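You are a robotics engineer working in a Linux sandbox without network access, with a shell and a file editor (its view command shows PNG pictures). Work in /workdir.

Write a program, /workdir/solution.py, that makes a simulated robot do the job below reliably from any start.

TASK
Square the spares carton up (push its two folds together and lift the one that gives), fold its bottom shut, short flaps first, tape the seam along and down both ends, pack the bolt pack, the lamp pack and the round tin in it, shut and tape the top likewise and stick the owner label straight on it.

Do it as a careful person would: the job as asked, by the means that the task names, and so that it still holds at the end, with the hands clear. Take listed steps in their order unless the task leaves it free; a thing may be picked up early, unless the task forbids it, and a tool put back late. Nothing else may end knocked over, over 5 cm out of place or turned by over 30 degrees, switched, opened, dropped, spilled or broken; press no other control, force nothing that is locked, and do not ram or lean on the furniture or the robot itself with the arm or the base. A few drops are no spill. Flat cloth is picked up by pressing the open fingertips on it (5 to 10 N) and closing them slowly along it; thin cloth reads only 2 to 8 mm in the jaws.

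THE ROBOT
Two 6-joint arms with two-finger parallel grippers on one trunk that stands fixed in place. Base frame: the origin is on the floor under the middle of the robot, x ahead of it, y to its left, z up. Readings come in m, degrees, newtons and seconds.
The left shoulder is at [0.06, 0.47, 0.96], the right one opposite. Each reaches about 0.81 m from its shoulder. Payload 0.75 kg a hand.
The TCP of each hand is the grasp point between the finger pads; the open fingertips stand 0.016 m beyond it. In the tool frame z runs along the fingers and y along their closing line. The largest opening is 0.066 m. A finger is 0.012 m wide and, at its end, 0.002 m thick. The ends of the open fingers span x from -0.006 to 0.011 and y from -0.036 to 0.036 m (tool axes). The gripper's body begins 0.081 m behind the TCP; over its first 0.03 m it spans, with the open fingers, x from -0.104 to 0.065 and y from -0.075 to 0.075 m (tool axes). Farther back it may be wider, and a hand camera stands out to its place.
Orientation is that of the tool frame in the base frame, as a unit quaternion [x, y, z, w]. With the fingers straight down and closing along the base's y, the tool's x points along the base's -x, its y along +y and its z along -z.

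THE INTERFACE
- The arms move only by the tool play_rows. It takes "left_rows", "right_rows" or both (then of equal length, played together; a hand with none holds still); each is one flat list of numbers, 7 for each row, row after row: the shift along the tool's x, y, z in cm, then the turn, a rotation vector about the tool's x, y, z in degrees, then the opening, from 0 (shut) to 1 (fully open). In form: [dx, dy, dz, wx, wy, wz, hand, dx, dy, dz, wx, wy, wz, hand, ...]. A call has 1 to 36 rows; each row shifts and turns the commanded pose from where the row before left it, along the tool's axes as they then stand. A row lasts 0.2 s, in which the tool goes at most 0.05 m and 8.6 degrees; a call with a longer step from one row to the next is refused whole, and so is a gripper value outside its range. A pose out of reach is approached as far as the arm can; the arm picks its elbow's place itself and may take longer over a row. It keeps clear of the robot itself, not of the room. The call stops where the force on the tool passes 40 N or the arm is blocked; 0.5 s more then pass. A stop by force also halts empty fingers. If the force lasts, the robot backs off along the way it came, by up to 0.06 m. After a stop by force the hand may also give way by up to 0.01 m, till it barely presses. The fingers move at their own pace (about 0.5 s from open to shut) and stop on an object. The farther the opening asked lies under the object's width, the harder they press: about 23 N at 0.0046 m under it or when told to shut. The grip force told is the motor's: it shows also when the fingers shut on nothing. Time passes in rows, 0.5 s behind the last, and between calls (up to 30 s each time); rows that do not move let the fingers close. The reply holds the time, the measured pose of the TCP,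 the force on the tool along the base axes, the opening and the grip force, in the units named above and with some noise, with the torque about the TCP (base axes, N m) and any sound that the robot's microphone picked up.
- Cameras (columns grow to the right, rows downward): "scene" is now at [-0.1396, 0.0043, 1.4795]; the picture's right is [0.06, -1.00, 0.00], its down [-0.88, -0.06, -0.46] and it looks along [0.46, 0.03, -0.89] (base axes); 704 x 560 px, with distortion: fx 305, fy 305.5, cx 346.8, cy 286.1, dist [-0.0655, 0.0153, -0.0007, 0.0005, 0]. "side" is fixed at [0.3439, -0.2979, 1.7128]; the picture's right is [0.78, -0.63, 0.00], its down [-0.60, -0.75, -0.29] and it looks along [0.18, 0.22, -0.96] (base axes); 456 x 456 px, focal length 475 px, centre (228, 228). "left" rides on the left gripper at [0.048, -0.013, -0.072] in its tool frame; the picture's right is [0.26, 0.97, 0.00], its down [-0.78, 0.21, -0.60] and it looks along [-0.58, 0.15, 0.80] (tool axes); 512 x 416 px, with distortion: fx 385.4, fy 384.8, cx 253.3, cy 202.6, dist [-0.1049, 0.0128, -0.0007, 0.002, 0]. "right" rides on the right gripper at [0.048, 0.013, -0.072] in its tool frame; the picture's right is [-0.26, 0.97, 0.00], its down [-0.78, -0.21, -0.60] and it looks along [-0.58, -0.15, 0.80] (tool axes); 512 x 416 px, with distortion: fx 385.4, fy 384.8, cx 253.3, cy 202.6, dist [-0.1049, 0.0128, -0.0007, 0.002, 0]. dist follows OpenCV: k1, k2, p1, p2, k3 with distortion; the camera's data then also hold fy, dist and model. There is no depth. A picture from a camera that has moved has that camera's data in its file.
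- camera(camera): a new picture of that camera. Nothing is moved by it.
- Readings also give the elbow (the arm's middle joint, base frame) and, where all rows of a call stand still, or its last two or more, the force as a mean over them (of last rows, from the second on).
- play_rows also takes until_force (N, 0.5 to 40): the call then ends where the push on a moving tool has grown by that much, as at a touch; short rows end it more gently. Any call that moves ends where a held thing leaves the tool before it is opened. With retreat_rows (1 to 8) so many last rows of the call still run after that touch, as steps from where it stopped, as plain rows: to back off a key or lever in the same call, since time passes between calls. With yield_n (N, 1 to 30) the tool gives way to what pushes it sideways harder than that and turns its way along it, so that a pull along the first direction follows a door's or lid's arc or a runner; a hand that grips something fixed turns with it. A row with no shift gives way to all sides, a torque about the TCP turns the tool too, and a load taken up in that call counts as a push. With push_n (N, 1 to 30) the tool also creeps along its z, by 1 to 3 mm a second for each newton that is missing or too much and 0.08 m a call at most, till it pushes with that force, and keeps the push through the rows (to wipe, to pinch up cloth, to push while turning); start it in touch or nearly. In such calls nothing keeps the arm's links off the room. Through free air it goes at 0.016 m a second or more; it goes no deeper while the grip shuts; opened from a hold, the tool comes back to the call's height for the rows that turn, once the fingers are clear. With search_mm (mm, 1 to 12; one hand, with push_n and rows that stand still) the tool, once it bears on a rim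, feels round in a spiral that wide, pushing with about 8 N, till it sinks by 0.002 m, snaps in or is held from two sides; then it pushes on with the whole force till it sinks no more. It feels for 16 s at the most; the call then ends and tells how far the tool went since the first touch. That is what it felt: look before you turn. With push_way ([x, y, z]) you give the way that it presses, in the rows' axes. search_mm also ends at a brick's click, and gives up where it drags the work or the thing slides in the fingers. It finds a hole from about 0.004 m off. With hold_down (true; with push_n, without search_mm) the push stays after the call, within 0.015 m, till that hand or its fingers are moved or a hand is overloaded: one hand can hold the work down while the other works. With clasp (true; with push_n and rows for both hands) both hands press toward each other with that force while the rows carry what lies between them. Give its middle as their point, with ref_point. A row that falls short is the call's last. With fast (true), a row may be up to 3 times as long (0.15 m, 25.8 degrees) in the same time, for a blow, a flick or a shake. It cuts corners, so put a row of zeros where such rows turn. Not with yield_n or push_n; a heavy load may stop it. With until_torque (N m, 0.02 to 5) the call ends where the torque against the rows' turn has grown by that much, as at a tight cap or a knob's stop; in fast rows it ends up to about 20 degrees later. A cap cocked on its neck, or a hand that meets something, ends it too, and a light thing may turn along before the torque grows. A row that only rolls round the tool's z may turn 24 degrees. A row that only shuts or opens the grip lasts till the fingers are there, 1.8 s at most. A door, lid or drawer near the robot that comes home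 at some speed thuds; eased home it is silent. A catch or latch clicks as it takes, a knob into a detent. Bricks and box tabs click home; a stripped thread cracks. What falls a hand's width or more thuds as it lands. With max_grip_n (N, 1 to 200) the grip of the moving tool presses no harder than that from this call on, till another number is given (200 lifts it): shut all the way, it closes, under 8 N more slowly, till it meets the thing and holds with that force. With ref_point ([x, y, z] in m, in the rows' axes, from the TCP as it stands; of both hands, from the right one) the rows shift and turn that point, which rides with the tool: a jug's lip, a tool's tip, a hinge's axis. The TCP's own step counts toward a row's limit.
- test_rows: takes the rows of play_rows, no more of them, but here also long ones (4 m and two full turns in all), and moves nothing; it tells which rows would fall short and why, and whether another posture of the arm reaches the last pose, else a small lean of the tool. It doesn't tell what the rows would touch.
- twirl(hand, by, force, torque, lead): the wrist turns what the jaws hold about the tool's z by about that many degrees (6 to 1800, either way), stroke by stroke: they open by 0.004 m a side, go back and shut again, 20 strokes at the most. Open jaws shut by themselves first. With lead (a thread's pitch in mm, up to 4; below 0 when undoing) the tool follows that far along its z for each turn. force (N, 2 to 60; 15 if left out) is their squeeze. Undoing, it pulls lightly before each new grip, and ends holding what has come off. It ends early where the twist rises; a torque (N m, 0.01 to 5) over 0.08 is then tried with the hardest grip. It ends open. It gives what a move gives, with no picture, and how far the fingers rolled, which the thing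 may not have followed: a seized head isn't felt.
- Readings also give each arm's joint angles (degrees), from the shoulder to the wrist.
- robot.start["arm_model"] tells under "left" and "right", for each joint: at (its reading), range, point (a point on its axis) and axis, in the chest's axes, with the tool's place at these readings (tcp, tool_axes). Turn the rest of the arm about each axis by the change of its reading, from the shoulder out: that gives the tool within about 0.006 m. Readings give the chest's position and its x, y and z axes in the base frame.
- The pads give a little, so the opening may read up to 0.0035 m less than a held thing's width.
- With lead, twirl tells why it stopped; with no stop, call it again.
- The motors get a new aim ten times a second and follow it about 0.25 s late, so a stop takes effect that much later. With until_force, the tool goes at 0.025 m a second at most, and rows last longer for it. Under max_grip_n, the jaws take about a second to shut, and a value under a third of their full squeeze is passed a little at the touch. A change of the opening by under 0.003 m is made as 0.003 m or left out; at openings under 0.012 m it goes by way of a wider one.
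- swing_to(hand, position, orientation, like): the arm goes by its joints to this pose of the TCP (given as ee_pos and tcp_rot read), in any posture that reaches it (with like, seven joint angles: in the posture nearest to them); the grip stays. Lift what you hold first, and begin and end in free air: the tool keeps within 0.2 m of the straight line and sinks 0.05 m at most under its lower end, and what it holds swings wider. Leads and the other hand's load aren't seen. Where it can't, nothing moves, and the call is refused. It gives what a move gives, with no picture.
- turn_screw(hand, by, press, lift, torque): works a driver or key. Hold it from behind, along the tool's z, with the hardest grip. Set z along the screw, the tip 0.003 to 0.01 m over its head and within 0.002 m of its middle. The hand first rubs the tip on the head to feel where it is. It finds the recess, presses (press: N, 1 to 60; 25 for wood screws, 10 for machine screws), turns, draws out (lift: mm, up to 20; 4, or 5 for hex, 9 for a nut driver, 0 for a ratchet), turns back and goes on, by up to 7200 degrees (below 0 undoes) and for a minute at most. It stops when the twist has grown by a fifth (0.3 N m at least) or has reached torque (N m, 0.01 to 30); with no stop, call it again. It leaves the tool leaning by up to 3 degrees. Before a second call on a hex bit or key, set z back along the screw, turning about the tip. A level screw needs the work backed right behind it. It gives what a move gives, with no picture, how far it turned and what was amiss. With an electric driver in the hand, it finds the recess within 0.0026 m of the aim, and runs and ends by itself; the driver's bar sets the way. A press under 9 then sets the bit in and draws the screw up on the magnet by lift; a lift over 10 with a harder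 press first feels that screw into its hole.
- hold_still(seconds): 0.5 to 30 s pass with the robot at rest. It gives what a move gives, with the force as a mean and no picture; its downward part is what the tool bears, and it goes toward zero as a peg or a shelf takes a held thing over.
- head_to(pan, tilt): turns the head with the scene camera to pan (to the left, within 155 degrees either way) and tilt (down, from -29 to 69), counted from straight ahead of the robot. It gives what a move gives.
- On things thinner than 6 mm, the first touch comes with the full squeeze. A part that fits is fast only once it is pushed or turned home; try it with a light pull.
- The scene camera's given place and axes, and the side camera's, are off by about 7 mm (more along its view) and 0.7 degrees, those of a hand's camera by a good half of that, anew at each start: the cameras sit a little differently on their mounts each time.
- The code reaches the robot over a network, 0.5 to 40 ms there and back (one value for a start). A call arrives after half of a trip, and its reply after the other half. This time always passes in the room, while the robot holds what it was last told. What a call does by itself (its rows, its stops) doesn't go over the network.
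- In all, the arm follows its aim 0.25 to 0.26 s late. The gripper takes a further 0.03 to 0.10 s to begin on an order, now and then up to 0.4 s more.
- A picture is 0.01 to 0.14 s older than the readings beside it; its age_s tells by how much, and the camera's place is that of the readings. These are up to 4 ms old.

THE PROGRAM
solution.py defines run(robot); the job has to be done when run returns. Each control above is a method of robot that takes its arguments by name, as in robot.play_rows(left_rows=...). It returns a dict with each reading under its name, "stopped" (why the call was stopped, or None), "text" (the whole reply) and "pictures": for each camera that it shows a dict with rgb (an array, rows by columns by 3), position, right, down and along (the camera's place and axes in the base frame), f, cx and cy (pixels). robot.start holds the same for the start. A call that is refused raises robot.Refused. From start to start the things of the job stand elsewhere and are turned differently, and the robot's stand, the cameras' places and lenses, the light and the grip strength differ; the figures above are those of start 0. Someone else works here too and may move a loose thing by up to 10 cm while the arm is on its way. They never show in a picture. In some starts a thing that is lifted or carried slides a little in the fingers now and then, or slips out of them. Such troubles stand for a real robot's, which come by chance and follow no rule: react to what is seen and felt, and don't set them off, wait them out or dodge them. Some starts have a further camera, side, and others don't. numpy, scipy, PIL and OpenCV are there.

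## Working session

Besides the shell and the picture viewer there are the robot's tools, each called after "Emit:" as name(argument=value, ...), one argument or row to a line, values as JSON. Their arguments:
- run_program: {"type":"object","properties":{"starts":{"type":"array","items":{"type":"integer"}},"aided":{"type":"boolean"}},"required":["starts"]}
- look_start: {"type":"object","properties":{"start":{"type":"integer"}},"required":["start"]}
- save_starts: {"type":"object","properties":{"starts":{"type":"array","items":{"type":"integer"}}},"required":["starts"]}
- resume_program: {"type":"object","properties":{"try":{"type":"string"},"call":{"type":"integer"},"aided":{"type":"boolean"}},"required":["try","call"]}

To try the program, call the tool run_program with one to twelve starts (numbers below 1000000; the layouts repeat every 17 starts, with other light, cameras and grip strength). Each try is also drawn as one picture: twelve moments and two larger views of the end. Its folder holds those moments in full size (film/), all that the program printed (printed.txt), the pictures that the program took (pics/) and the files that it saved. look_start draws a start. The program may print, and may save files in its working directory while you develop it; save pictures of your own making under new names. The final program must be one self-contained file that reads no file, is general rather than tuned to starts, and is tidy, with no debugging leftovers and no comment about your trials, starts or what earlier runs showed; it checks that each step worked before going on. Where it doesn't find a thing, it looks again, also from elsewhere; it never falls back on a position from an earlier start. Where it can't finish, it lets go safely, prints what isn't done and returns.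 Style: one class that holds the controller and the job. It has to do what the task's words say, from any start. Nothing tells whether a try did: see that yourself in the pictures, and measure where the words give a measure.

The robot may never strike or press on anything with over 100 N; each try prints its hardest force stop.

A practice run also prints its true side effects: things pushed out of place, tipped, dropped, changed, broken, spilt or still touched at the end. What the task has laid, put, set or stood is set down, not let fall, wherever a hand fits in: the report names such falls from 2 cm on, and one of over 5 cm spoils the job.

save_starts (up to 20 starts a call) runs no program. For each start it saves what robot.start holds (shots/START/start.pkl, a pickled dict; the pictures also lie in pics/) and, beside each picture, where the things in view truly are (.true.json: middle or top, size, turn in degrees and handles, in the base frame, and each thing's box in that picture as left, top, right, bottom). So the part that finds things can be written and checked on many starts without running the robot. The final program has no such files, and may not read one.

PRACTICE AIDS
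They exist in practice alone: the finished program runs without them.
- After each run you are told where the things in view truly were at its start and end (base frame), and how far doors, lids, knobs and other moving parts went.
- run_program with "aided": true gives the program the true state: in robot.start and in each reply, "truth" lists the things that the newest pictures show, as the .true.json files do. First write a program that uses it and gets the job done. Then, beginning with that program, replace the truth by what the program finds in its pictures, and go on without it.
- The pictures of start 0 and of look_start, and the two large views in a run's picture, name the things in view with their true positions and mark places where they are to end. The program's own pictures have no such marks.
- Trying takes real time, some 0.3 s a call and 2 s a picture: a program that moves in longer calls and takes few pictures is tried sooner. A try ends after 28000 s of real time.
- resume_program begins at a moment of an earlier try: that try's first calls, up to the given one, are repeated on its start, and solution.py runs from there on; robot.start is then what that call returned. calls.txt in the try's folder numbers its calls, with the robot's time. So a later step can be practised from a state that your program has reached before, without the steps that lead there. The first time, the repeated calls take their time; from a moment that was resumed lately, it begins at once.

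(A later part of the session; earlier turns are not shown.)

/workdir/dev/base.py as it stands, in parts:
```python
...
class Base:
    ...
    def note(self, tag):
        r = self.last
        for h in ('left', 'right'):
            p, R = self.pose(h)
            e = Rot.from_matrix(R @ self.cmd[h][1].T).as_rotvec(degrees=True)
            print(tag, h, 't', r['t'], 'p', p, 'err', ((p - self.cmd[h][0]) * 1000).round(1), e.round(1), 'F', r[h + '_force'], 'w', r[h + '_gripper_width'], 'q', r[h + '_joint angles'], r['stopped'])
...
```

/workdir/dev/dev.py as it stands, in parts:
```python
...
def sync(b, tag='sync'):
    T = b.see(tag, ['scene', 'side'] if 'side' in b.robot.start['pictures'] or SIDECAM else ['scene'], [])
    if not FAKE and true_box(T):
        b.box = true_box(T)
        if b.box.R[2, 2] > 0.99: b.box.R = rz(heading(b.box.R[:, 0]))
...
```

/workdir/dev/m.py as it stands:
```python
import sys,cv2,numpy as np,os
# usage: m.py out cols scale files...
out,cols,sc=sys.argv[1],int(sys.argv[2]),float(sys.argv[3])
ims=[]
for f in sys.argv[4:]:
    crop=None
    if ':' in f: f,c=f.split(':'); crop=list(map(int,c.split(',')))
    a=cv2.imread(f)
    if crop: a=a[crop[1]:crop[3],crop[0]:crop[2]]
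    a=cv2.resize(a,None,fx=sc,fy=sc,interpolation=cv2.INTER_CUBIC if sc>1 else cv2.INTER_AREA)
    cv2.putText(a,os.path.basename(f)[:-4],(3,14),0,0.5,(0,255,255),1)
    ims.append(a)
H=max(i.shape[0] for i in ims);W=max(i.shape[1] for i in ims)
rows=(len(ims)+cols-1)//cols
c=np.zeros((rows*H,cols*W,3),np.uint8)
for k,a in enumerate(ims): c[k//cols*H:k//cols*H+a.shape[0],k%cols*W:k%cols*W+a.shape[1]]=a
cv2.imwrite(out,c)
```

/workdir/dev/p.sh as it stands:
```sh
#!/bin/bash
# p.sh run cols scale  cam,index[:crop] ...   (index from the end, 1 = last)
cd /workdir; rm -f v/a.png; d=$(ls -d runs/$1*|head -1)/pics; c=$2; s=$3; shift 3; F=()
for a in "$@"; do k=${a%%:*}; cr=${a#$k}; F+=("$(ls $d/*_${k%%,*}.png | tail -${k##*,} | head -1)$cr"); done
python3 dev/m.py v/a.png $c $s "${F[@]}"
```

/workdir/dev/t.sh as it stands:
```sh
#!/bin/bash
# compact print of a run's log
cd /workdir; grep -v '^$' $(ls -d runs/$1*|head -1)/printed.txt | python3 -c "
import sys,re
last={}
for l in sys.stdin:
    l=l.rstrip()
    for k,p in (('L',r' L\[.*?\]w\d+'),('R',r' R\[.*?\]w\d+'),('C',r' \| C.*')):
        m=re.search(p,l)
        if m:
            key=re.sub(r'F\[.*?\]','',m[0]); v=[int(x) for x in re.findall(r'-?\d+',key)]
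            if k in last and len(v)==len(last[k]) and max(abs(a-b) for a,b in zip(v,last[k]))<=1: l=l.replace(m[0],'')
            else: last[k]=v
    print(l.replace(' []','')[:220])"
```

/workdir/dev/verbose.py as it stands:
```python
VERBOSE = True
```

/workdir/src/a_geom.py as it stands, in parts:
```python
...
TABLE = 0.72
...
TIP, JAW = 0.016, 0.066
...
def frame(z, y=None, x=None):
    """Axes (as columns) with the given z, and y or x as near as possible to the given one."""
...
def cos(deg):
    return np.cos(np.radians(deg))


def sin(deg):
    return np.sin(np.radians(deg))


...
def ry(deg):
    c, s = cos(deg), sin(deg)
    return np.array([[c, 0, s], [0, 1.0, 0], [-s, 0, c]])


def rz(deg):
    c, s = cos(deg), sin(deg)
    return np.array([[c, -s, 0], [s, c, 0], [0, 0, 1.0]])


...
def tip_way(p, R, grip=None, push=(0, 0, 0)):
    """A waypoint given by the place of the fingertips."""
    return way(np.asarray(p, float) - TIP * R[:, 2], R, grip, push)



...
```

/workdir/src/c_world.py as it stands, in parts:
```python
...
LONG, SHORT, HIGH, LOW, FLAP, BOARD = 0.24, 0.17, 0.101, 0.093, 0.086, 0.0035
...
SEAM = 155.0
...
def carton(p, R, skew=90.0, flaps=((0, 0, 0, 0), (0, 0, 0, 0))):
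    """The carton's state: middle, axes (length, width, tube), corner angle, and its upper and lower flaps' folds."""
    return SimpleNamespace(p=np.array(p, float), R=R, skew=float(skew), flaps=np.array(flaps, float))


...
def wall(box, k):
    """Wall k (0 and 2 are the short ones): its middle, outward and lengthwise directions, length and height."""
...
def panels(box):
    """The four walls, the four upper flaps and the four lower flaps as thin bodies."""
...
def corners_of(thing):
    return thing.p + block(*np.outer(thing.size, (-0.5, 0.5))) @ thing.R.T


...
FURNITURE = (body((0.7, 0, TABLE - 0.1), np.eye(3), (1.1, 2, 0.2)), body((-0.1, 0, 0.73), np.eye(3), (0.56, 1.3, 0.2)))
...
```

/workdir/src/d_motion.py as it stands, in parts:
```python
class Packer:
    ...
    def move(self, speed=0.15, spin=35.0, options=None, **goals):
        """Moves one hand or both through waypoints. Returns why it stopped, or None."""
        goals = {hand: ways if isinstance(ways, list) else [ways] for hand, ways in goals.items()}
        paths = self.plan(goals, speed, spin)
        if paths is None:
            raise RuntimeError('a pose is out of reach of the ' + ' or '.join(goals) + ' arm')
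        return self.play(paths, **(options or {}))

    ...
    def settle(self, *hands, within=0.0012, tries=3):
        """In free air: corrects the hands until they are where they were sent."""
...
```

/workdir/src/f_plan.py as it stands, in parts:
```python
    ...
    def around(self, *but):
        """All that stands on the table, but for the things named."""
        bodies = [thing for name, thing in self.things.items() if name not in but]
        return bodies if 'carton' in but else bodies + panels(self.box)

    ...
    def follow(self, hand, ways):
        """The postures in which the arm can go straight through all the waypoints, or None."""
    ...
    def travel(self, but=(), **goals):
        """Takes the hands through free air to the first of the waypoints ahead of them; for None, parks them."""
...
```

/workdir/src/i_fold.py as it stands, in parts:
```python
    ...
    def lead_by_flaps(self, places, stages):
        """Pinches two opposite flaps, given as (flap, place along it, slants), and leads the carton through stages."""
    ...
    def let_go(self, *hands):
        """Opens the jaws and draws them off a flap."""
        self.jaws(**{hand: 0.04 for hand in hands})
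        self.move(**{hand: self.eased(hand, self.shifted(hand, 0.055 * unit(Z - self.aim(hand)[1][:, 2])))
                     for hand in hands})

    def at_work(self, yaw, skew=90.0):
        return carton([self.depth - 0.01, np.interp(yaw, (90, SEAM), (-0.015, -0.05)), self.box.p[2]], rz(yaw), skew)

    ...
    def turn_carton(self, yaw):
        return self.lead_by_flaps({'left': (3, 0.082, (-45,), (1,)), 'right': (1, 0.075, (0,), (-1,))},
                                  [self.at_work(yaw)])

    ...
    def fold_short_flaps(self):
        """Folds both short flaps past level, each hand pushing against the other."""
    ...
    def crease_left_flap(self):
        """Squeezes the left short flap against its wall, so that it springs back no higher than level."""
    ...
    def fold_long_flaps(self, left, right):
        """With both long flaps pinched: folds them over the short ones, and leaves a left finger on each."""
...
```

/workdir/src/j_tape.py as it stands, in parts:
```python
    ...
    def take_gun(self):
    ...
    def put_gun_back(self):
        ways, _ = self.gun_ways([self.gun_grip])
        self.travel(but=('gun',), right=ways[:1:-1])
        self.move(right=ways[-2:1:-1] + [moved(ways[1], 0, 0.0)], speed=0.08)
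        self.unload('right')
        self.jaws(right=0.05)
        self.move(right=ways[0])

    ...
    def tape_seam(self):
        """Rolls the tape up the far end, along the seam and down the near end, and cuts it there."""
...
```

View /workdir/v/a.png

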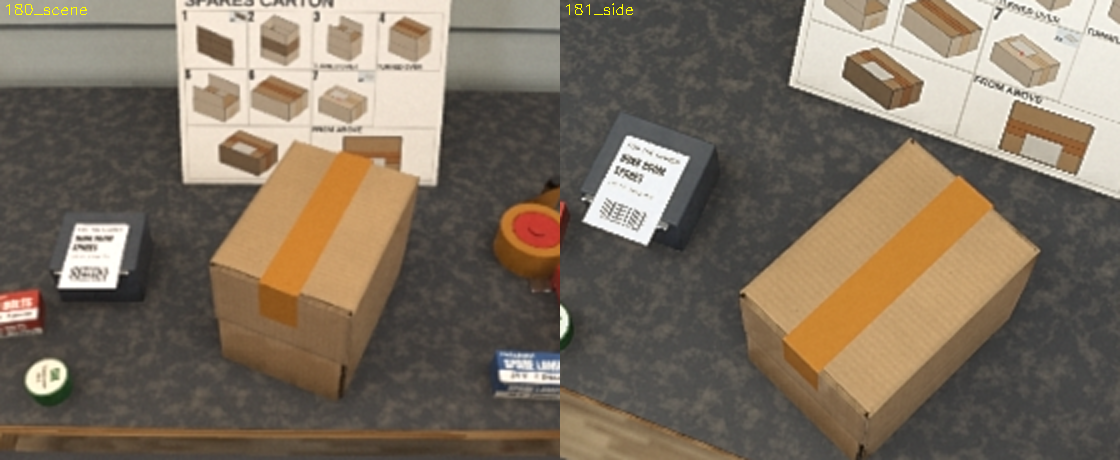

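```bash
cd /workdir
sed -i 's/for height, force in ((-0.009, 2), (-0.009, 4), (-0.005, 3)):/for height, force in ((-0.01, 4), (-0.007, 4.5), (-0.012, 6), (-0.006, 6)):/; s/self.roll((near, -0.016, 55, (-4, 0)), (near, -0.056, 55, (-4, 0)), speed=0.03)/self.roll((near, -0.016, 56, (-5, 0)), (near, -0.056, 56, (-5, 0)), speed=0.03)/' src/j_tape.py
cat > src/k_pack.py <<'E'

    # ------------------------------------------------ turning over and packing

    def clasp(self, box, k, tilt, force, off=0.0):
        """The waypoint of an open hand with its fingertips on long wall k and its camera toward the shut end."""
        w, tube = wall(box, k), box.R[:, 2]
        R = frame(-w.out * cos(tilt) - tube * sin(tilt), x=tube)
        off += BOARD / 2 - min(x * R[:, 0] @ w.out for x in (-0.002, 0.009))
        return tip_way(w.p - 0.021 * tube + off * w.out, R, JAW, -force * w.out + 0.08 * force * Z)

    def turn_over(self, force=9.0):
        """Clasps the carton between the hands' fingertips, rolls it over and sets it on its bottom."""
        box, walls = self.box, {'left': 3, 'right': 1}
        goal = self.at_work(SEAM)
        goal.p[2], goal.flaps = TABLE + (HIGH + BOARD) / 2, np.array([[0.0] * 4, [90.0] * 4])
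        best = (-np.inf, None)
        for sense, yaw, first, last in itertools.product((1, -1), (165, 180), (40, 50), (36,)):
            stages = [(box, first, 0, 0.02), (box, first, 0), (box, first, force), (carton(box.p + 0.04 * Z, box.R), first, force)]
            for roll in range(0, 181, 15):
                R = rz(yaw) @ ry(sense * roll)
                stages.append((carton([*goal.p[:2], 0.925] + 0.021 * R[:, 2], R), 30 * cos(roll), force))
            R = goal.R @ ry(180)
            stages += [(carton(goal.p + lift * Z, R), -last, *rest)
                       for lift, *rest in ((0.04, force), (-0.002, force), (-0.002, 0), (0, 0, 0.025))]
            ways = {hand: [self.clasp(stage, k, *rest) for stage, *rest in stages] for hand, k in walls.items()}
            postures = {hand: self.follow(hand, ways[hand]) for hand in HANDS}
            if all(postures.values()):
                room = min(self.room(hand, q, JAW, [*FURNITURE, *self.around('carton')])
                           for hand in HANDS for q in postures[hand])
                self.note(f'{sense} {yaw} {first} {room:.3f}', None)
                best = max(best, (min(room, 0.015), ways), key=lambda option: option[0])
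        ways = best[1]
        if ways is None:
            raise RuntimeError('the arms do not reach round the carton')

        def go(first, last, speed):
            self.move(speed=speed, spin=30, **{hand: w[first:last] for hand, w in ways.items()})

        self.travel(**ways)
        self.settle(*HANDS, within=0.003)
        go(1, 3, 0.03)
        self.note('clasped')
        go(3, 5, 0.08)
        self.note('lifted')
        go(5, 11, 0.08)
        self.note('half', ['scene'])
        go(11, -3, 0.08)
        self.note('over', ['scene'])
        go(-3, -2, 0.04)
        self.note('down')
        go(-2, None, 0.04)
        self.box = goal
E
cat > dev/e30.py <<'E'
RESUME = ('053_start1', 142)
def main(b):
    b.box = carton([0.450, -0.040, 0.856], rz(156), 90, b.box.flaps)
    b.turn_over()
    sync(b)
    b.turn_carton(90)
    b.let_go(*HANDS)
    b.travel(left=None, right=None)
    sync(b)
QUIET = True
E
./mk dev/e30.py && timeout 200 python3 dev/fake.py
```

```text
1 165 40 0.027
1 165 50 0.027
1 180 40 0.027
1 180 50 0.027
-1 165 40 0.027
-1 165 50 0.027
-1 180 40 0.027
-1 180 50 0.027
147 clasped, 148 lifted, 149 half, 150 over, 151 down, 152 sync,     ~~~~~~~~~~~~~^^^^
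  File "solution.py", line 1037, in turn_carton
    return self.lead_by_flaps({'left': (3, 0.082, (-45,), (1,)), 'right': (1, 0.075, (0,), (-1,))},
           ~~~~~~~~~~~~~~~~~~^^^^^^^^^^^^^^^^^^^^^^^^^^^^^^^^^^^^^^^^^^^^^^^^^^^^^^^^^^^^^^^^^^^^^^
                              [self.at_work(yaw)])
                              ^^^^^^^^^^^^^^^^^^^^
  File "solution.py", line 1010, in lead_by_flaps
    ways[hand], holds[hand] = self.choose(hand, options, [])
                              ~~~~~~~~~~~^^^^^^^^^^^^^^^^^^^
  File "solution.py", line 796, in choose
    raise RuntimeError(f'the {hand} arm does not reach the work')
RuntimeError: the left arm does not reach the work


robot time 25 cpu 2
least room between the arms [] palm {}
```

```bash
cd /workdir && ./mk dev/e30.py dev/verbose.py && timeout 200 python3 dev/fake.py | grep "no:" | cut -c1-250
```

```text
147 clasped, 148 lifted, 149 half, 150 over, 151 down, 152 sync,   no: 0.417[16, -51, 31, 73] | 0.404[22, -66, 26, 89] | 0.406[21, -64, 26, 87] | 0.535[43, 49, 56, -85] | 0.534[44, 49, 55, -86]
  no: 0.398[13, -47, 20, 73] | 0.385[19, -73, 15, 101] | 0.386[19, -69, 15, 97] | 0.566[51, 48, 68, -75] | 0.565[51, 48, 68, -75]
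```

```bash
cd /workdir && sed -i "s/{'left': (3, 0.082, (-45,), (1,)), 'right'/{'left': (3, 0.082, (-45, -30, -15), (1, -1)), 'right'/" src/i_fold.py && cat > dev/e31.py <<'E'
RESUME = ('053_start1', 142)
def main(b):
    b.box = carton([0.450, -0.040, 0.856], rz(156), 90, b.box.flaps)
    b.turn_over()
    b.turn_carton(90)
    b.let_go(*HANDS)
    b.travel(left=None, right=None)
    b.fold_short_flaps(); b.crease_left_flap(); b.fold_long_flaps(**b.turn_carton(SEAM)); b.take_gun(); b.tape_seam(); b.put_gun_back()
QUIET = True
E
./mk dev/e31.py && timeout 200 python3 dev/fake.py | tail -n +9
```

```text
147 clasped, 148 lifted, 149 half, 150 over, 151 down, chose left room 0.0150 cost 0.0015
chose right room 0.0150 cost 0.0000
158 pinched, 167 folded, chose left room 0.0100 cost 0.0012
174 squeezed, chose left room 0.0150 cost 0.0015
chose right room 0.0150 cost 0.0000
181 pinched, 186 held, chose left room 0.0150 cost 0.0018
191 30, 192 60, 193 folded, chose right room 0.0150 cost 0.0000
199 30, 200 60, 201 folded, 204 astride, chose right room 0.0150 cost 0.0014
211 gripped, 214 in hand, 215 [-0.151 -0.058 10.   ], 219 [-0.136 -0.002 12.   ], 220 [ -0.104   0.012 -12.   ], 221 [ -0.035   0.012 -12.   ], 223 [ 0.116  0.012 15.   ], 224 [ 0.143 -0.009 55.   ], 225 [ 0.136 -0.01  55.   ], 226 [ 0.136 -0.007 55.   ], 227 [ 0.136 -0.012 55.   ], 228 [ 0.136 -0.006 55.   ], 229 [ 0.136 -0.056 56.   ], 230 [ 0.136 -0.06  45.   ], 231 [ 0.136 -0.06  40.   ], 232 [ 0.138 -0.06  35.   ], 233 [ 0.14 -0.06 30.  ], 234 [ 0.186  0.04  20.   ], chose right room 0.0150 cost 0.0014

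robot time 204 cpu 9
least room between the arms [(222, 0.002)] palm {(166, 'l', 4): 0, (166, 'r', 6): 0, (167, 'l', 4): 3, (167, 'r', 6): 3, (185, 'r', 5): 0, (191, 'l', 7): -1, (192, 'l', 7): -2, (200, 'r', 5): 1, (203, 'l', 7): 1, (228, 'r', 13): 0, (229, 'r', 13): 5}
```

```bash
cd /workdir && ./mk dev/e30.py
```

```text
(no output)
```

Emit:
resume_program(
  try="053_start1",
  call=142,
  aided=true,
)

```text
start 1: the program ran to its end; ended at 302 s after 25 calls; force stops 2, the hardest at 40 N; side effects: none; picture: runs/054_start1/film.png
truly, at the start (base frame, m): spares carton middle [0.445, 0.05, 0.722], turned -90.0 degrees; bolt pack middle [0.424, 0.384, 0.737], turned -80.0 degrees; spares carton inside top [0.4, 0.05, 0.808], turned -90.0 degrees; lamp pack middle [0.333, -0.32, 0.74], turned -93.0 degrees; round tin middle [0.318, 0.305, 0.735], turned -167.0 degrees; owner label middle [0.485, 0.265, 0.795], turned -90.0 degrees; spares carton back bottom flap middle [0.351, -0.12, 0.732], turned to 0.0 degrees (shut 90.0, open 0.0); label feeder middle [0.511, 0.265, 0.757], turned -90.0 degrees; spares carton left bottom flap middle [0.355, 0.085, 0.729], turned to 0.0 degrees (shut 90.0, open 0.0); spares carton left wall middle [0.445, 0.085, 0.729], turned to 2.0 degrees (shut 90.0, open 0.0); spares carton front bottom flap middle [0.351, 0.05, 0.722], turned to 0.0 degrees (shut 90.0, open 0.0); spares carton back wall middle [0.445, -0.12, 0.732], turned to 178.0 degrees (shut 90.0, open 0.0); spares carton left top flap middle [0.535, 0.085, 0.729], turned to 0.0 degrees (shut 90.0, open 0.0); spares carton front top flap middle [0.539, 0.05, 0.722], turned to 0.0 degrees (shut 90.0, open 0.0); spares carton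 back top flap middle [0.539, -0.12, 0.732], turned to 0.0 degrees (shut 90.0, open 0.0)
truly, at the end (base frame, m): spares carton middle [0.489, -0.159, 0.856], turned -28.0 degrees; bolt pack middle [0.424, 0.384, 0.737], turned -80.0 degrees; spares carton inside top [0.53, -0.082, 0.901], turned -28.0 degrees; lamp pack middle [0.333, -0.32, 0.74], turned -93.0 degrees; round tin middle [0.318, 0.305, 0.735], turned -167.0 degrees; owner label middle [0.485, 0.265, 0.795], turned -90.0 degrees; red tape gun middle [0.525, -0.379, 0.749], turned 2.0 degrees; label feeder middle [0.511, 0.265, 0.757], turned -90.0 degrees; spares carton front bottom flap middle [0.509, -0.121, 0.907], turned to 90.2 degrees (shut 90.0, open 0.0)
truly, parts that move: spares carton back bottom flap turns from 90 (shut) to 0 (open) degrees: 0 at the start, 0 to 90.3 on the way, 90.3 at the end; spares carton left bottom flap turns from 90 (shut) to 0 (open) degrees: 0 at the start, 0 to 96.8 on the way, 96 at the end; spares carton left wall turns from 90 (shut) to 0 (open) degrees: 2 at the start, 2 to 89.9 on the way, 89.8 at the end; spares carton front bottom flap turns from 90 (shut) to 0 (open) degrees: 0 at the start, 0 to 90.3 on the way, 90.2 at the end; spares carton back wall turns from 90 (shut) to 0 (open) degrees: 178 at the start, 90.1 to 178 on the way, 90.2 at the end; spares carton left top flap turns from 90 (shut) to 0 (open) degrees: 0 at the start, -1.3 to 0 on the way, -1.2 at the end; spares carton front top flap turns from 90 (shut) to 0 (open) degrees: 0 at the start, -2.4 to 6.4 on the way, -1.4 at the end; spares carton back top flap turns from 90 (shut) to 0 (open) degrees: 0 at the start, 0 to 0 on the way, 0 at the end
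```

```bash
cd /workdir && bash dev/t.sh 054 | tail -n +9 && bash dev/p.sh 054 4 1.2 scene,4:170,120,530,400 scene,3:170,120,530,400 scene,2:170,120,530,400 scene,1:170,120,530,400
```

```text
#146 clasped L[496 59 848]e[3 2 3]F[5 12 0]w66 R[407 -138 846]e[1 0 1]F[-9 -16 4]w66 | C[453 -35 856] h157 r-0 t0 s90 bb90 fb90 lb97 rb90
#147 lifted L[466 53 935]e[-1 0 2]F[15 4 -3]w66 R[411 -151 934]e[-2 3 1]F[-4 -9 -6]w66 | C[438 -44 878] h166 r0 t1 s90 bb90 fb90 lb97 rb90
#149 half L[446 30 960]e[-22 -20 35]F[-12 14 21]w63 R[407 -139 943]e[-6 12 18]F[-10 -8 15]w64 | C[498 -65 856] h157 r-0 t0 s90 bb90 fb90 lb96 rb90
#151 over L[461 -4 921]e[-23 -47 78]F[-13 8 30]w66 R[415 -110 920]e[19 33 77]F[2 -1 37]w66 | C[529 -83 856] h152 r-0 t0 s90 bb90 fb90 lb96 rb90
   #152 stopped in row 2 (right hand): the force on the tool passed its limit at 40 N
#152 down L[461 -5 921]e[0 0 0]F[2 -1 1]w66 R[416 -109 921]e[0 0 0]F[0 0 0]w66 | C[530 -82 856] h152 r-0 t0 s90 bb90 fb90 ft-2 lb96 rb90
   #153 stopped in row 12 (right hand): the force on the tool passed its limit at 40 N
#155 sync | C[530 -82 856] h152 r0 t0 s90 bb90 fb90 lb96 rb90
chose left room 0.0150 cost 0.0030
chose right room 0.0150 cost 0.0030
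#161 pinched L[493 38 972]e[0 2 -1]F[2 -1 2]w0 R[546 -203 975]e[-3 1 0]F[3 1 -2]w0
#167 sync fb90
```

View /workdir/v/a.png

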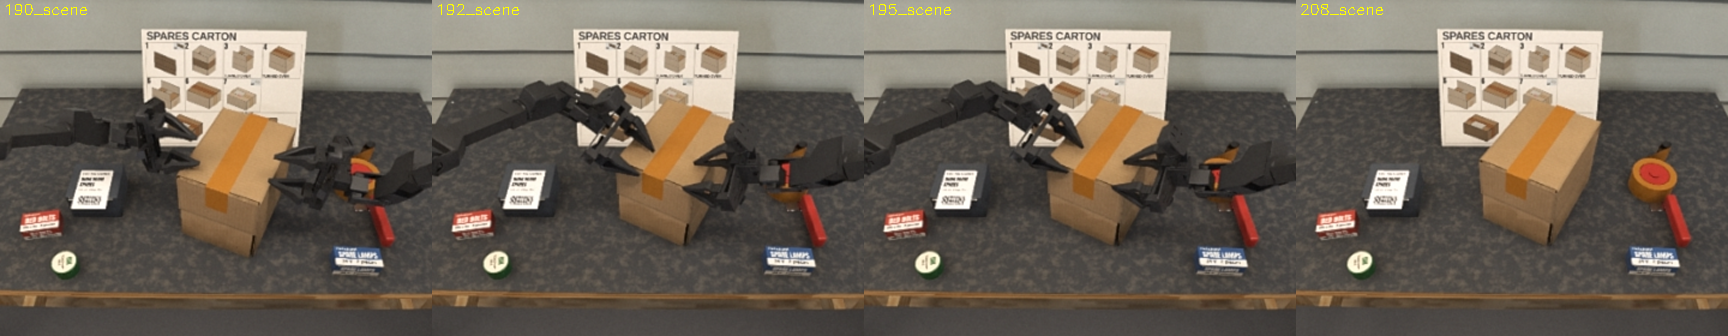

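```bash
cd /workdir && cat > dev/e31.py <<'E'
RESUME = ('054_start1', 146)
def main(b):
    box = b.box
    def go(tag, lift, tilt, f, off=0.0, cams=()):
        b.move(speed=0.04, **{h: b.clasp(carton(box.p + lift * Z, box.R), k, tilt, f, off) for h, k in (('left', 3), ('right', 1))})
        b.note(tag, cams)
    b.note('0', ['scene'])
    go('9', 0.02, 40, 9)
    go('9 wait', 0.02, 40, 9)
    go('9', 0.0, 40, 0)
    go('16', 0.0, 40, 16)
    go('16', 0.02, 40, 16)
    go('16 wait', 0.02, 40, 16)
    go('16', 0.0, 40, 16)
    go('x', 0.0, 40, 0, 0.005)
    go('x', 0.02, 10, 0, 0.005)
    go('9', 0.02, 10, 9)
    go('9', 0.04, 10, 9)
    go('9 wait', 0.04, 10, 9)
    go('9 wait', 0.04, 10, 9)
    go('5 wait', 0.04, 10, 5)
    go('3 wait', 0.04, 10, 3)
QUIET = True
E
./mk dev/e31.py && timeout 200 python3 dev/fake.py
```

```text
146 0, 147 9, 148 9 wait, 149 9, 150 16, 151 16, 152 16 wait, 153 16, 154 x, 155 x, 156 9, 157 9, 158 9 wait, 159 9 wait, 160 5 wait, 161 3 wait, 
robot time 17 cpu 0
least room between the arms [] palm {(154, 'l', 17): -15, (154, 'l', 18): 1, (155, 'l', 17): -14, (156, 'l', 17): -8, (157, 'l', 17): 3, (158, 'l', 17): 3, (159, 'l', 17): 3, (160, 'l', 17): 3}
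```

Emit:
resume_program(
  try="054_start1",
  call=146,
  aided=true,
)

```text
start 1: the program ran to its end; ended at 282 s after 16 calls; force stops 0; side effects: spares carton is still touched; spares carton back is still touched; picture: runs/055_start1/film.png
truly, at the start (base frame, m): spares carton middle [0.445, 0.05, 0.722], turned -90.0 degrees; bolt pack middle [0.424, 0.384, 0.737], turned -80.0 degrees; spares carton inside top [0.4, 0.05, 0.808], turned -90.0 degrees; lamp pack middle [0.333, -0.32, 0.74], turned -93.0 degrees; round tin middle [0.318, 0.305, 0.735], turned -167.0 degrees; owner label middle [0.485, 0.265, 0.795], turned -90.0 degrees; spares carton back bottom flap middle [0.351, -0.12, 0.732], turned to 0.0 degrees (shut 90.0, open 0.0); label feeder middle [0.511, 0.265, 0.757], turned -90.0 degrees; spares carton left bottom flap middle [0.355, 0.085, 0.729], turned to 0.0 degrees (shut 90.0, open 0.0); spares carton left wall middle [0.445, 0.085, 0.729], turned to 2.0 degrees (shut 90.0, open 0.0); spares carton front bottom flap middle [0.351, 0.05, 0.722], turned to 0.0 degrees (shut 90.0, open 0.0); spares carton back wall middle [0.445, -0.12, 0.732], turned to 178.0 degrees (shut 90.0, open 0.0); spares carton left top flap middle [0.535, 0.085, 0.729], turned to 0.0 degrees (shut 90.0, open 0.0); spares carton front top flap middle [0.539, 0.05, 0.722], turned to 0.0 degrees (shut 90.0, open 0.0); spares carton back top flap middle [0.539, -0.12, 0.732], turned to 0.0 degrees (shut 90.0, open 0.0)
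truly, at the end (base frame, m): spares carton middle [0.42, -0.114, 0.878], turned -23.0 degrees; bolt pack middle [0.424, 0.384, 0.737], turned -80.0 degrees; spares carton inside top [0.454, -0.034, 0.922], turned -23.0 degrees; lamp pack middle [0.333, -0.32, 0.74], turned -93.0 degrees; round tin middle [0.318, 0.305, 0.735], turned -167.0 degrees; owner label middle [0.485, 0.265, 0.795], turned -90.0 degrees; spares carton back wall middle [0.489, 0.045, 0.876], turned to 90.2 degrees (shut 90.0, open 0.0); spares carton back bottom flap middle [0.472, 0.006, 0.927], turned to 90.2 degrees (shut 90.0, open 0.0); spares carton front bottom flap middle [0.437, -0.074, 0.928], turned to 90.2 degrees (shut 90.0, open 0.0); spares carton front top flap middle [0.419, -0.114, 0.784], turned to 0.4 degrees (shut 90.0, open 0.0); spares carton right bottom flap middle [0.527, -0.065, 0.923], turned to 90.0 degrees (shut 90.0, open 0.0); spares carton left bottom flap middle [0.382, -0.003, 0.919], turned to 96.6 degrees (shut 90.0, open 0.0); spares carton left wall middle [0.343, 0.014, 0.878], turned to 89.8 degrees (shut 90.0, open 0.0); spares carton right wall middle [0.566, -0.083, 0.876], turned to 89.8 degrees (shut 90.0, open 0.0); spares carton left top flap middle [0.341, 0.014, 0.788], turned to -1.3 degrees (shut 90.0, open 0.0); label feeder middle [0.511, 0.265, 0.757], turned -90.0 degrees
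truly, parts that move: spares carton back bottom flap turns from 90 (shut) to 0 (open) degrees: 0 at the start, 0 to 90.3 on the way, 90.2 at the end; spares carton left bottom flap turns from 90 (shut) to 0 (open) degrees: 0 at the start, 0 to 96.8 on the way, 96.6 at the end; spares carton left wall turns from 90 (shut) to 0 (open) degrees: 2 at the start, 2 to 89.8 on the way, 89.8 at the end; spares carton front bottom flap turns from 90 (shut) to 0 (open) degrees: 0 at the start, 0 to 90.3 on the way, 90.2 at the end; spares carton back wall turns from 90 (shut) to 0 (open) degrees: 178 at the start, 90.2 to 178 on the way, 90.2 at the end; spares carton left top flap turns from 90 (shut) to 0 (open) degrees: 0 at the start, -1.3 to 0 on the way, -1.3 at the end; spares carton front top flap turns from 90 (shut) to 0 (open) degrees: 0 at the start, 0 to 1.3 on the way, 0.4 at the end; spares carton back top flap turns from 90 (shut) to 0 (open) degrees: 0 at the start, 0 to 0 on the way, 0 at the end
```

```bash
cd /workdir && bash dev/t.sh 055 | sed 's/ bb90.*//'
```

```text
#147 0 L[496 59 848]e[3 2 3]F[4 12 0]w66 R[407 -138 846]e[1 0 0]F[-9 -16 2]w66 | C[453 -35 856] h157 r-0 t0 s90
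#148 9 L[496 60 869]e[2 2 4]F[5 13 -4]w66 R[408 -137 866]e[1 0 0]F[-4 -13 -3]w66
#149 9 wait
#150 9 L[495 61 848]e[2 3 2]F[2 1 1]w66 R[407 -137 847]e[1 1 2]F[2 0 3]w66
   #151 stopped in row 2 (left hand): the arm was blocked (hand on something outside); the commanded pose is now the measured one
#151 16 L[496 61 844]e[0 0 0]F[10 -4 -1]w66 R[408 -136 847]e[0 0 0]F[1 0 2]w66
   #152 stopped in row 4 (left hand): the arm was blocked (hand on something outside); the commanded pose is now the measured one
#152 16 L[501 61 883]e[0 0 0]F[7 -2 0]w66 R[410 -135 875]e[0 0 0]F[1 1 1]w66 | C[454 -32 856] h157 r0 t0 s90
   #153 stopped in row 3 (left hand): the arm was blocked (hand on something outside); the commanded pose is now the measured one
#153 16 wait L[501 61 878]e[0 0 0]F[8 -4 0]w66
   #154 stopped in row 5 (left hand): the arm was blocked (hand on something outside); the commanded pose is now the measured one
#154 16 L[500 62 859]e[0 0 0]F[3 -2 -1]w66 R[413 -135 857]e[0 0 0]F[2 0 1]w66
#155 x L[498 61 858]e[3 0 12]F[-3 2 3]w66 R[406 -139 852]e[1 3 6]F[2 2 0]w66
#156 x L[498 60 872]e[3 -1 15]F[-11 4 4]w66 R[407 -139 866]e[2 2 9]F[2 1 3]w66 | C[452 -36 856] h157 r0 t0 s90
#157 9 L[496 58 874]e[3 2 16]F[7 14 2]w66 R[409 -138 867]e[2 -1 9]F[-12 -18 5]w66
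#158 9 L[499 59 895]e[5 3 17]F[20 6 -5]w66 R[412 -137 887]e[5 0 10]F[0 -11 -9]w66 | C[456 -35 877] h157 r-0 t0 s90
#159 9 wait
#160 9 wait
#161 5 wait | C[454 -34 877] h157 r0 t1 s90
#162 3 wait R[410 -137 888]e[3 0 11]F[1 -3 -4]w66
```

```bash
cd /workdir && sed -i 's/return tip_way(w.p - 0.021 \* tube/return tip_way(w.p + 0.006 * tube/; s/itertools.product((1, -1), (165, 180), (40, 50), (36,))/itertools.product((1, -1), (165,), (22,), (22,))/; s/carton(\[\*goal.p\[:2\], 0.925\] + 0.021 \* R\[:, 2\], R), 30 \* cos(roll)/carton([*goal.p[:2], 0.935] - 0.006 * R[:, 2], R), 5 * cos(roll)/; s/force=9.0/force=8.0/' src/k_pack.py && ./mk dev/e30.py && timeout 200 python3 dev/fake.py
```

```text
Traceback (most recent call last):
  File "solution.py", line 1395, in run
    main(b)
    ~~~~^^^
  File "solution.py", line 1460, in main
    b.turn_over()
    ~~~~~~~~~~~^^
  File "solution.py", line 1263, in turn_over
    raise RuntimeError('the arms do not reach round the carton')
RuntimeError: the arms do not reach round the carton


robot time 0 cpu 0
least room between the arms [] palm {}
```

```bash
cd /workdir && ./mk dev/e30.py dev/verbose.py && timeout 200 python3 dev/fake.py | grep "no:" | cut -c1-250
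```

```text
  no: 0.564[60, 70, 82, 68] | 0.564[60, 70, 80, 69] | 0.564[60, 70, 80, 69] | 0.576[73, 72, 77, -117] | 0.575[72, 71, 80, -118]
  no: 0.301[23, 132, 49, 20] | 0.317[25, 134, 47, 21] | 0.317[25, 134, 47, 21] | 0.323[43, 144, 59, -173] | 0.304[42, 142, 62, -175]
  no: 0.564[60, 70, 82, 68] | 0.564[60, 70, 80, 69] | 0.564[60, 70, 80, 69] | 0.576[73, 72, 77, -117] | 0.575[72, 71, 80, -118]
```

```bash
cd /workdir && python3 - <<'E'
s=open('src/k_pack.py').read()
s=s.replace("""        goal = self.at_work(SEAM)
        goal.p[2], goal.flaps = TABLE + (HIGH + BOARD) / 2, np.array([[0.0] * 4, [90.0] * 4])
        best = (-np.inf, None)
        for sense, yaw, first, last in itertools.product((1, -1), (165,), (22,), (22,)):
""","""        best = (-np.inf, None, None)
        for sense, yaw, aside, first, last in itertools.product((1, -1), (170, 180, 190), (-0.05, -0.08), (22,), (22,)):
            goal = carton([self.depth - 0.01, aside, TABLE + (HIGH + BOARD) / 2], rz(yaw), 90, [[0] * 4, [90] * 4])
""").replace("(min(room, 0.015), ways)","(min(room, 0.015), ways, goal)").replace("ways = best[1]","_, ways, goal = best").replace("{first} {room","{aside} {room")
open('src/k_pack.py','w').write(s)
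E
./mk dev/e30.py dev/verbose.py && timeout 200 python3 dev/fake.py | cut -c1-200
```

```text
1 170 -0.05 -0.001
1 170 -0.08 0.001
1 180 -0.05 -0.001
1 180 -0.08 -0.006
1 190 -0.05 0.008
1 190 -0.08 -0.006
-1 170 -0.05 -0.001
-1 170 -0.08 0.001
-1 180 -0.05 -0.001
-1 180 -0.08 -0.006
-1 190 -0.05 0.008
-1 190 -0.08 -0.006
147 clasped, 148 lifted, 149 half, 150 over, 151 down, 152 sync, chose left room 0.0150 cost 0.0015
chose right room 0.0150 cost 0.0000
159 pinched, 163 sync, 
robot time 50 cpu 3
least room between the arms [] palm {}
```

```bash
cd /workdir && python3 - <<'E'
s=open('src/k_pack.py').read()
s=s.replace("(170, 180, 190), (-0.05, -0.08)","(195, 205), (-0.05, -0.02)")
s=s.replace("        self.box = goal\n","""        self.box = carton(goal.p, goal.R @ rz(180), 90, goal.flaps)

    def turn_across(self):
        self.lead_by_flaps({'left': (1, -0.03, (0, 15, -15), (1, -1)), 'right': (3, -0.075, (15, 30, 45), (1, -1))},
                           [self.at_work(90)])
        self.let_go(*HANDS)
""")
open('src/k_pack.py','w').write(s)
E
sed -i 's/b.turn_carton(90)/b.turn_across()/; /let_go/d' dev/e30.py; ./mk dev/e30.py dev/verbose.py && timeout 200 python3 dev/fake.py | cut -c1-200; grep -n "def pinch" -A4 src/i_fold.py | tail -2
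```

```text
1 195 -0.05 0.011
1 195 -0.02 -0.003
  no: 0.564[60, 70, 82, 68] | 0.564[60, 70, 80, 69] | 0.564[60, 70, 80, 69] | 0.382[46, 155, 49, -171] | 0.359[44, 155, 52, -172]
  no: 0.301[23, 132, 49, 20] | 0.317[25, 134, 47, 21] | 0.317[25, 134, 47, 21] | 0.539[64, 68, 82, -130] | 0.542[65, 67, 84, -130]
  no: 0.564[60, 70, 82, 68] | 0.564[60, 70, 80, 69] | 0.564[60, 70, 80, 69] | 0.363[45, 152, 52, -171] | 0.341[43, 151, 55, -173]
  no: 0.301[23, 132, 49, 20] | 0.317[25, 134, 47, 21] | 0.317[25, 134, 47, 21] | 0.548[66, 70, 80, -127] | 0.550[66, 68, 82, -127]
-1 195 -0.05 0.011
-1 195 -0.02 -0.003
  no: 0.301[23, 132, 49, 20] | 0.317[25, 134, 47, 21] | 0.317[25, 134, 47, 21] | 0.539[64, 68, 82, -130] | 0.542[65, 67, 84, -130]
  no: 0.301[23, 132, 49, 20] | 0.317[25, 134, 47, 21] | 0.317[25, 134, 47, 21] | 0.548[66, 70, 80, -127] | 0.550[66, 68, 82, -127]
147 clasped, 148 lifted, 149 half, 150 over, 151 down, 152 sync, chose left room 0.0150 cost 0.0000
  no: 0.447[13, -9, 58, -143] | 0.428[18, -11, 49, -141] | 0.430[17, -11, 50, -141] | 0.583[50, 13, 79, 123] | 0.582[51, 13, 77, 123]
chose right room 0.0150 cost 0.0015
158 pinched, 162 sync, 
robot time 48 cpu 3
least room between the arms [] palm {(150, 'l', 3): 4, (151, 'l', 3): 4}
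5-        return moved(self.flap_grip(box, k, fold, slant, side, 0.0, 0.033), along * wall(box, k).along)
6-
```

```bash
cd /workdir && cat > src/k_pack.py <<'E'

    # ------------------------------------------------ turning over and packing

    def clasp(self, box, k, spot, tilt, force, off=0.0):
        """The waypoint of an open hand with its fingertips on long wall k and its camera toward the shut end."""
        w, tube = wall(box, k), box.R[:, 2]
        R = frame(-w.out * cos(tilt) - tube * sin(tilt), x=tube)
        off += BOARD / 2 - min(x * R[:, 0] @ w.out for x in (-0.002, 0.009))
        return tip_way(w.p + box.R @ spot + off * w.out, R, JAW, -force * w.out + 0.06 * force * Z)

    def rolled(self, roll, lift):
        """The carton, shut at one end, rolled so far from standing on its flaps and so high over the table."""
        box = carton(np.zeros(3), rz(170) @ ry(roll), 90, [[90] * 4, [0] * 4])
        corners = np.vstack([corners_of(part) for part in panels(box)])
        box.p = np.array([self.depth - 0.01, -0.05, 0]) - (corners.min(0) + corners.max(0)) / 2
        box.p[2] = TABLE + lift - corners[:, 2].min()
        return box

    def turn_over(self, force=8.0):
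        """Clasps the carton between the fingertips and rolls it onto its end, and then onto its bottom."""
        first, second = np.array([-0.03, 0, 0.022]), np.array([-0.03, 0, -0.033])
        box, side, done = self.box, self.rolled(90, -0.002), self.rolled(180, -0.002)
        steps = [[(box, first, 20, 0, 0.02)], [(box, first, 20, 0), (box, first, 20, force)],
                 [(carton(box.p + 0.02 * Z, box.R), first, 18, force)]
                 + [(self.rolled(roll, 0.02), first, 15 - roll / 6, force) for roll in range(0, 91, 15)],
                 [(side, first, 0, force), (side, first, 0, 0), (side, first, 0, 0, 0.012),
                  (side, second, 0, 0, 0.012), (side, second, 0, 0), (side, second, 0, force)],
                 [(self.rolled(roll, 0.02), second, 20 - roll / 4.5, force) for roll in range(90, 181, 15)],
                 [(done, second, -20, force), (done, second, -20, 0), (done, second, -24, 0, 0.012)],
                 [(self.rolled(180, 0.06), second, -35, 0, 0.03)]]
        ways = [{hand: [self.clasp(stage, k, *rest) for stage, *rest in step] for hand, k in zip(HANDS, (3, 1))}
                for step in steps]
        self.travel(**{hand: [w for step in ways for w in step[hand]] for hand in HANDS})
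        self.settle(*HANDS, within=0.003)
        for step, speed in zip(ways[1:], (0.03, 0.08, 0.04, 0.08, 0.04, 0.1)):
            self.move(speed=speed, spin=30, **step)
            self.note('roll', ['scene'])
        self.box = carton(done.p + 0.002 * Z, done.R @ ry(180), 90, done.flaps[::-1])
E
cat > dev/e30.py <<'E'
RESUME = ('053_start1', 142)
def main(b):
    b.box = carton([0.450, -0.040, 0.856], rz(156), 90, b.box.flaps)
    b.turn_over()
    sync(b)
    b.turn_carton(90)
    b.let_go(*HANDS)
    b.travel(left=None, right=None)
    sync(b)
QUIET = True
E
./mk dev/e30.py dev/verbose.py && timeout 200 python3 dev/fake.py | cut -c1-400
```

```text
  no: 0.594[69, 70, 86, 78] | 0.594[69, 71, 85, 79] | 0.594[69, 71, 85, 79] | 0.464[48, 87, 60, -134] | 0.461[35, 69, 56, -115]
  File "solution.py", line 1381, in run
    main(b)
    ~~~~^^^
  File "solution.py", line 1446, in main
    b.turn_over()
    ~~~~~~~~~~~^^
  File "solution.py", line 1262, in turn_over
    self.travel(**{hand: [w for step in ways for w in step[hand]] for hand in HANDS})
    ~~~~~~~~~~~^^^^^^^^^^^^^^^^^^^^^^^^^^^^^^^^^^^^^^^^^^^^^^^^^^^^^^^^^^^^^^^^^^^^^^
  File "solution.py", line 845, in travel
    raise RuntimeError(f'a pose is out of reach of the {hand} arm')
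RuntimeError: a pose is out of reach of the left arm


robot time 0 cpu 0
least room between the arms [] palm {}
```

```bash
cd /workdir && sed -i 's/rz(170) @ ry(roll)/rz(175) @ ry(-roll)/; s/np.array(\[-0.03, 0, 0.022\]), np.array(\[-0.03, 0, -0.033\])/np.array([0.03, 0, 0.022]), np.array([0.03, 0, -0.033])/' src/k_pack.py && ./mk dev/e30.py dev/verbose.py && timeout 200 python3 dev/fake.py | cut -c1-400
```

```text
148 roll, 149 roll, 150 roll, 151 roll, 152 roll, 153 roll, 153 sync, chose left room 0.0150 cost 0.0015
chose right room 0.0150 cost 0.0000
159 pinched, 163 sync, 
robot time 52 cpu 3
least room between the arms [] palm {}
```

Emit:
resume_program(
  try="053_start1",
  call=142,
  aided=true,
)

```text
start 1: the program ran to its end; ended at 284 s after 16 calls; force stops 0; side effects: none; picture: runs/056_start1/film.png
truly, at the start (base frame, m): spares carton middle [0.445, 0.05, 0.722], turned -90.0 degrees; bolt pack middle [0.424, 0.384, 0.737], turned -80.0 degrees; spares carton inside top [0.4, 0.05, 0.808], turned -90.0 degrees; lamp pack middle [0.333, -0.32, 0.74], turned -93.0 degrees; round tin middle [0.318, 0.305, 0.735], turned -167.0 degrees; owner label middle [0.485, 0.265, 0.795], turned -90.0 degrees; spares carton back bottom flap middle [0.351, -0.12, 0.732], turned to 0.0 degrees (shut 90.0, open 0.0); label feeder middle [0.511, 0.265, 0.757], turned -90.0 degrees; spares carton left bottom flap middle [0.355, 0.085, 0.729], turned to 0.0 degrees (shut 90.0, open 0.0); spares carton left wall middle [0.445, 0.085, 0.729], turned to 2.0 degrees (shut 90.0, open 0.0); spares carton front bottom flap middle [0.351, 0.05, 0.722], turned to 0.0 degrees (shut 90.0, open 0.0); spares carton back wall middle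 [0.445, -0.12, 0.732], turned to 178.0 degrees (shut 90.0, open 0.0); spares carton left top flap middle [0.535, 0.085, 0.729], turned to 0.0 degrees (shut 90.0, open 0.0); spares carton front top flap middle [0.539, 0.05, 0.722], turned to 0.0 degrees (shut 90.0, open 0.0); spares carton back top flap middle [0.539, -0.12, 0.732], turned to 0.0 degrees (shut 90.0, open 0.0)
truly, at the end (base frame, m): spares carton middle [0.493, -0.138, 0.856], turned -5.0 degrees; bolt pack middle [0.424, 0.384, 0.737], turned -80.0 degrees; spares carton inside top [0.501, -0.052, 0.901], turned -5.0 degrees; lamp pack middle [0.333, -0.32, 0.74], turned -93.0 degrees; round tin middle [0.318, 0.305, 0.735], turned -167.0 degrees; owner label middle [0.485, 0.265, 0.795], turned -90.0 degrees; spares carton back wall middle [0.508, 0.035, 0.856], turned to 90.2 degrees (shut 90.0, open 0.0); spares carton front bottom flap middle [0.497, -0.095, 0.907], turned to 90.2 degrees (shut 90.0, open 0.0); spares carton back bottom flap middle [0.505, -0.008, 0.907], turned to 90.2 degrees (shut 90.0, open 0.0); spares carton back top flap middle [0.508, 0.034, 0.763], turned to 1.1 degrees (shut 90.0, open 0.0); spares carton front top flap middle [0.494, -0.138, 0.763], turned to 0.4 degrees (shut 90.0, open 0.0); spares carton left bottom flap middle [0.422, -0.045, 0.899], turned to 95.9 degrees (shut 90.0, open 0.0); spares carton left wall middle [0.379, -0.041, 0.856], turned to 89.8 degrees (shut 90.0, open 0.0); spares carton right bottom flap middle [0.579, -0.058, 0.903], turned to 90.0 degrees (shut 90.0, open 0.0); spares carton left top flap middle [0.379, -0.041, 0.767], turned to -0.9 degrees (shut 90.0, open 0.0); label feeder middle [0.511, 0.265, 0.757], turned -90.0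 degrees
truly, parts that move: spares carton back bottom flap turns from 90 (shut) to 0 (open) degrees: 0 at the start, 0 to 90.3 on the way, 90.2 at the end; spares carton left bottom flap turns from 90 (shut) to 0 (open) degrees: 0 at the start, 0 to 96.8 on the way, 95.9 at the end; spares carton left wall turns from 90 (shut) to 0 (open) degrees: 2 at the start, 2 to 89.8 on the way, 89.8 at the end; spares carton front bottom flap turns from 90 (shut) to 0 (open) degrees: 0 at the start, 0 to 90.3 on the way, 90.2 at the end; spares carton back wall turns from 90 (shut) to 0 (open) degrees: 178 at the start, 90.2 to 178 on the way, 90.2 at the end; spares carton left top flap turns from 90 (shut) to 0 (open) degrees: 0 at the start, -1.3 to 0 on the way, -0.9 at the end; spares carton front top flap turns from 90 (shut) to 0 (open) degrees: 0 at the start, 0 to 1.3 on the way, 0.4 at the end; spares carton back top flap turns from 90 (shut) to 0 (open) degrees: 0 at the start, 0 to 1.4 on the way, 1.1 at the end
```

```bash
cd /workdir && bash dev/t.sh 056 && bash dev/p.sh 056 4 1 $(for i in 8 7 6 5 4 3 2 1; do echo scene,$i:170,120,530,400; done)
```

```text
#146 roll L[468 70 885]e[2 0 2]F[-2 14 1]w66 R[380 -128 883]e[1 -3 -1]F[-10 -16 1]w66 | C[452 -37 856] h156 r-0 t0 s90 bb90 fb90 lb97 rb90
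#148 roll L[518 49 909]e[4 1 16]F[-7 13 7]w65 R[499 -163 904]e[4 -3 10]F[-8 -11 8]w65 | C[503 -52 856] h177 r0 t0 s90 bb90 fb90 lb96 rb90
#150 roll L[460 54 871]e[1 1 0]F[-6 16 3]w66 R[442 -157 871]e[2 -2 0]F[-7 -15 4]w66 | C[507 -51 857] h176 r0 t0 s90 bb90 fb90 lb96 rb90
#152 roll L[479 52 831]e[0 1 1]F[-9 15 4]w66 R[461 -158 832]e[1 -2 1]F[-9 -12 4]w66 | C[501 -51 856] h175 r-0 t0 s90 bb90 fb90 lb96 rb90
#154 roll L[480 63 811]e[0 0 1]F[8 -4 -6]w66 R[461 -168 811]e[1 0 2]F[7 2 -6]w66
#156 roll L[483 81 875]e[2 1 1]F[0 2 -4]w66 R[458 -184 877]e[0 0 2]F[1 -1 -4]w66
#158 sync
  no: 0.588[39, -11, 92, 47] | 0.565[37, -11, 81, 50] | 0.568[37, -11, 82, 50] | 0.620 | 0.618
  no: 0.588[39, -11, 92, -133] | 0.565[37, -11, 81, -130] | 0.568[37, -11, 82, -130] | 0.620 | 0.618
chose left room 0.0150 cost 0.0030
  no: 0.589[39, 0, 82, 38] | 0.641 | 0.643 | 0.529[25, 0, 85, 142] | 0.526[25, 0, 84, 142]
  no: 0.591[40, 9, 85, 35] | 0.614 | 0.616 | 0.503[20, -9, 76, 149] | 0.500[20, -9, 75, 149]
    ~~~~~~~~~~~~~^^^^
  File "solution.py", line 1037, in turn_carton
    return self.lead_by_flaps({'left': (3, 0.082, (-45, -30, -15), (1, -1)), 'right': (1, 0.075, (0,), (-1,))},
           ~~~~~~~~~~~~~~~~~~^^^^^^^^^^^^^^^^^^^^^^^^^^^^^^^^^^^^^^^^^^^^^^^^^^^^^^^^^^^^^^^^^^^^^^^^^^^^^^^^^^
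                              [self.at_work(yaw)])
                              ^^^^^^^^^^^^^^^^^^^^
  File "solution.py", line 1010, in lead_by_flaps
    ways[hand], holds[hand] = self.choose(hand, options,)
                              ~~~~~~~~~~~^^^^^^^^^^^^^^^^^^^
  File "solution.py", line 796, in choose
    raise RuntimeError(f'the {hand} arm does not reach the work')
RuntimeError: the right arm does not reach the work
```

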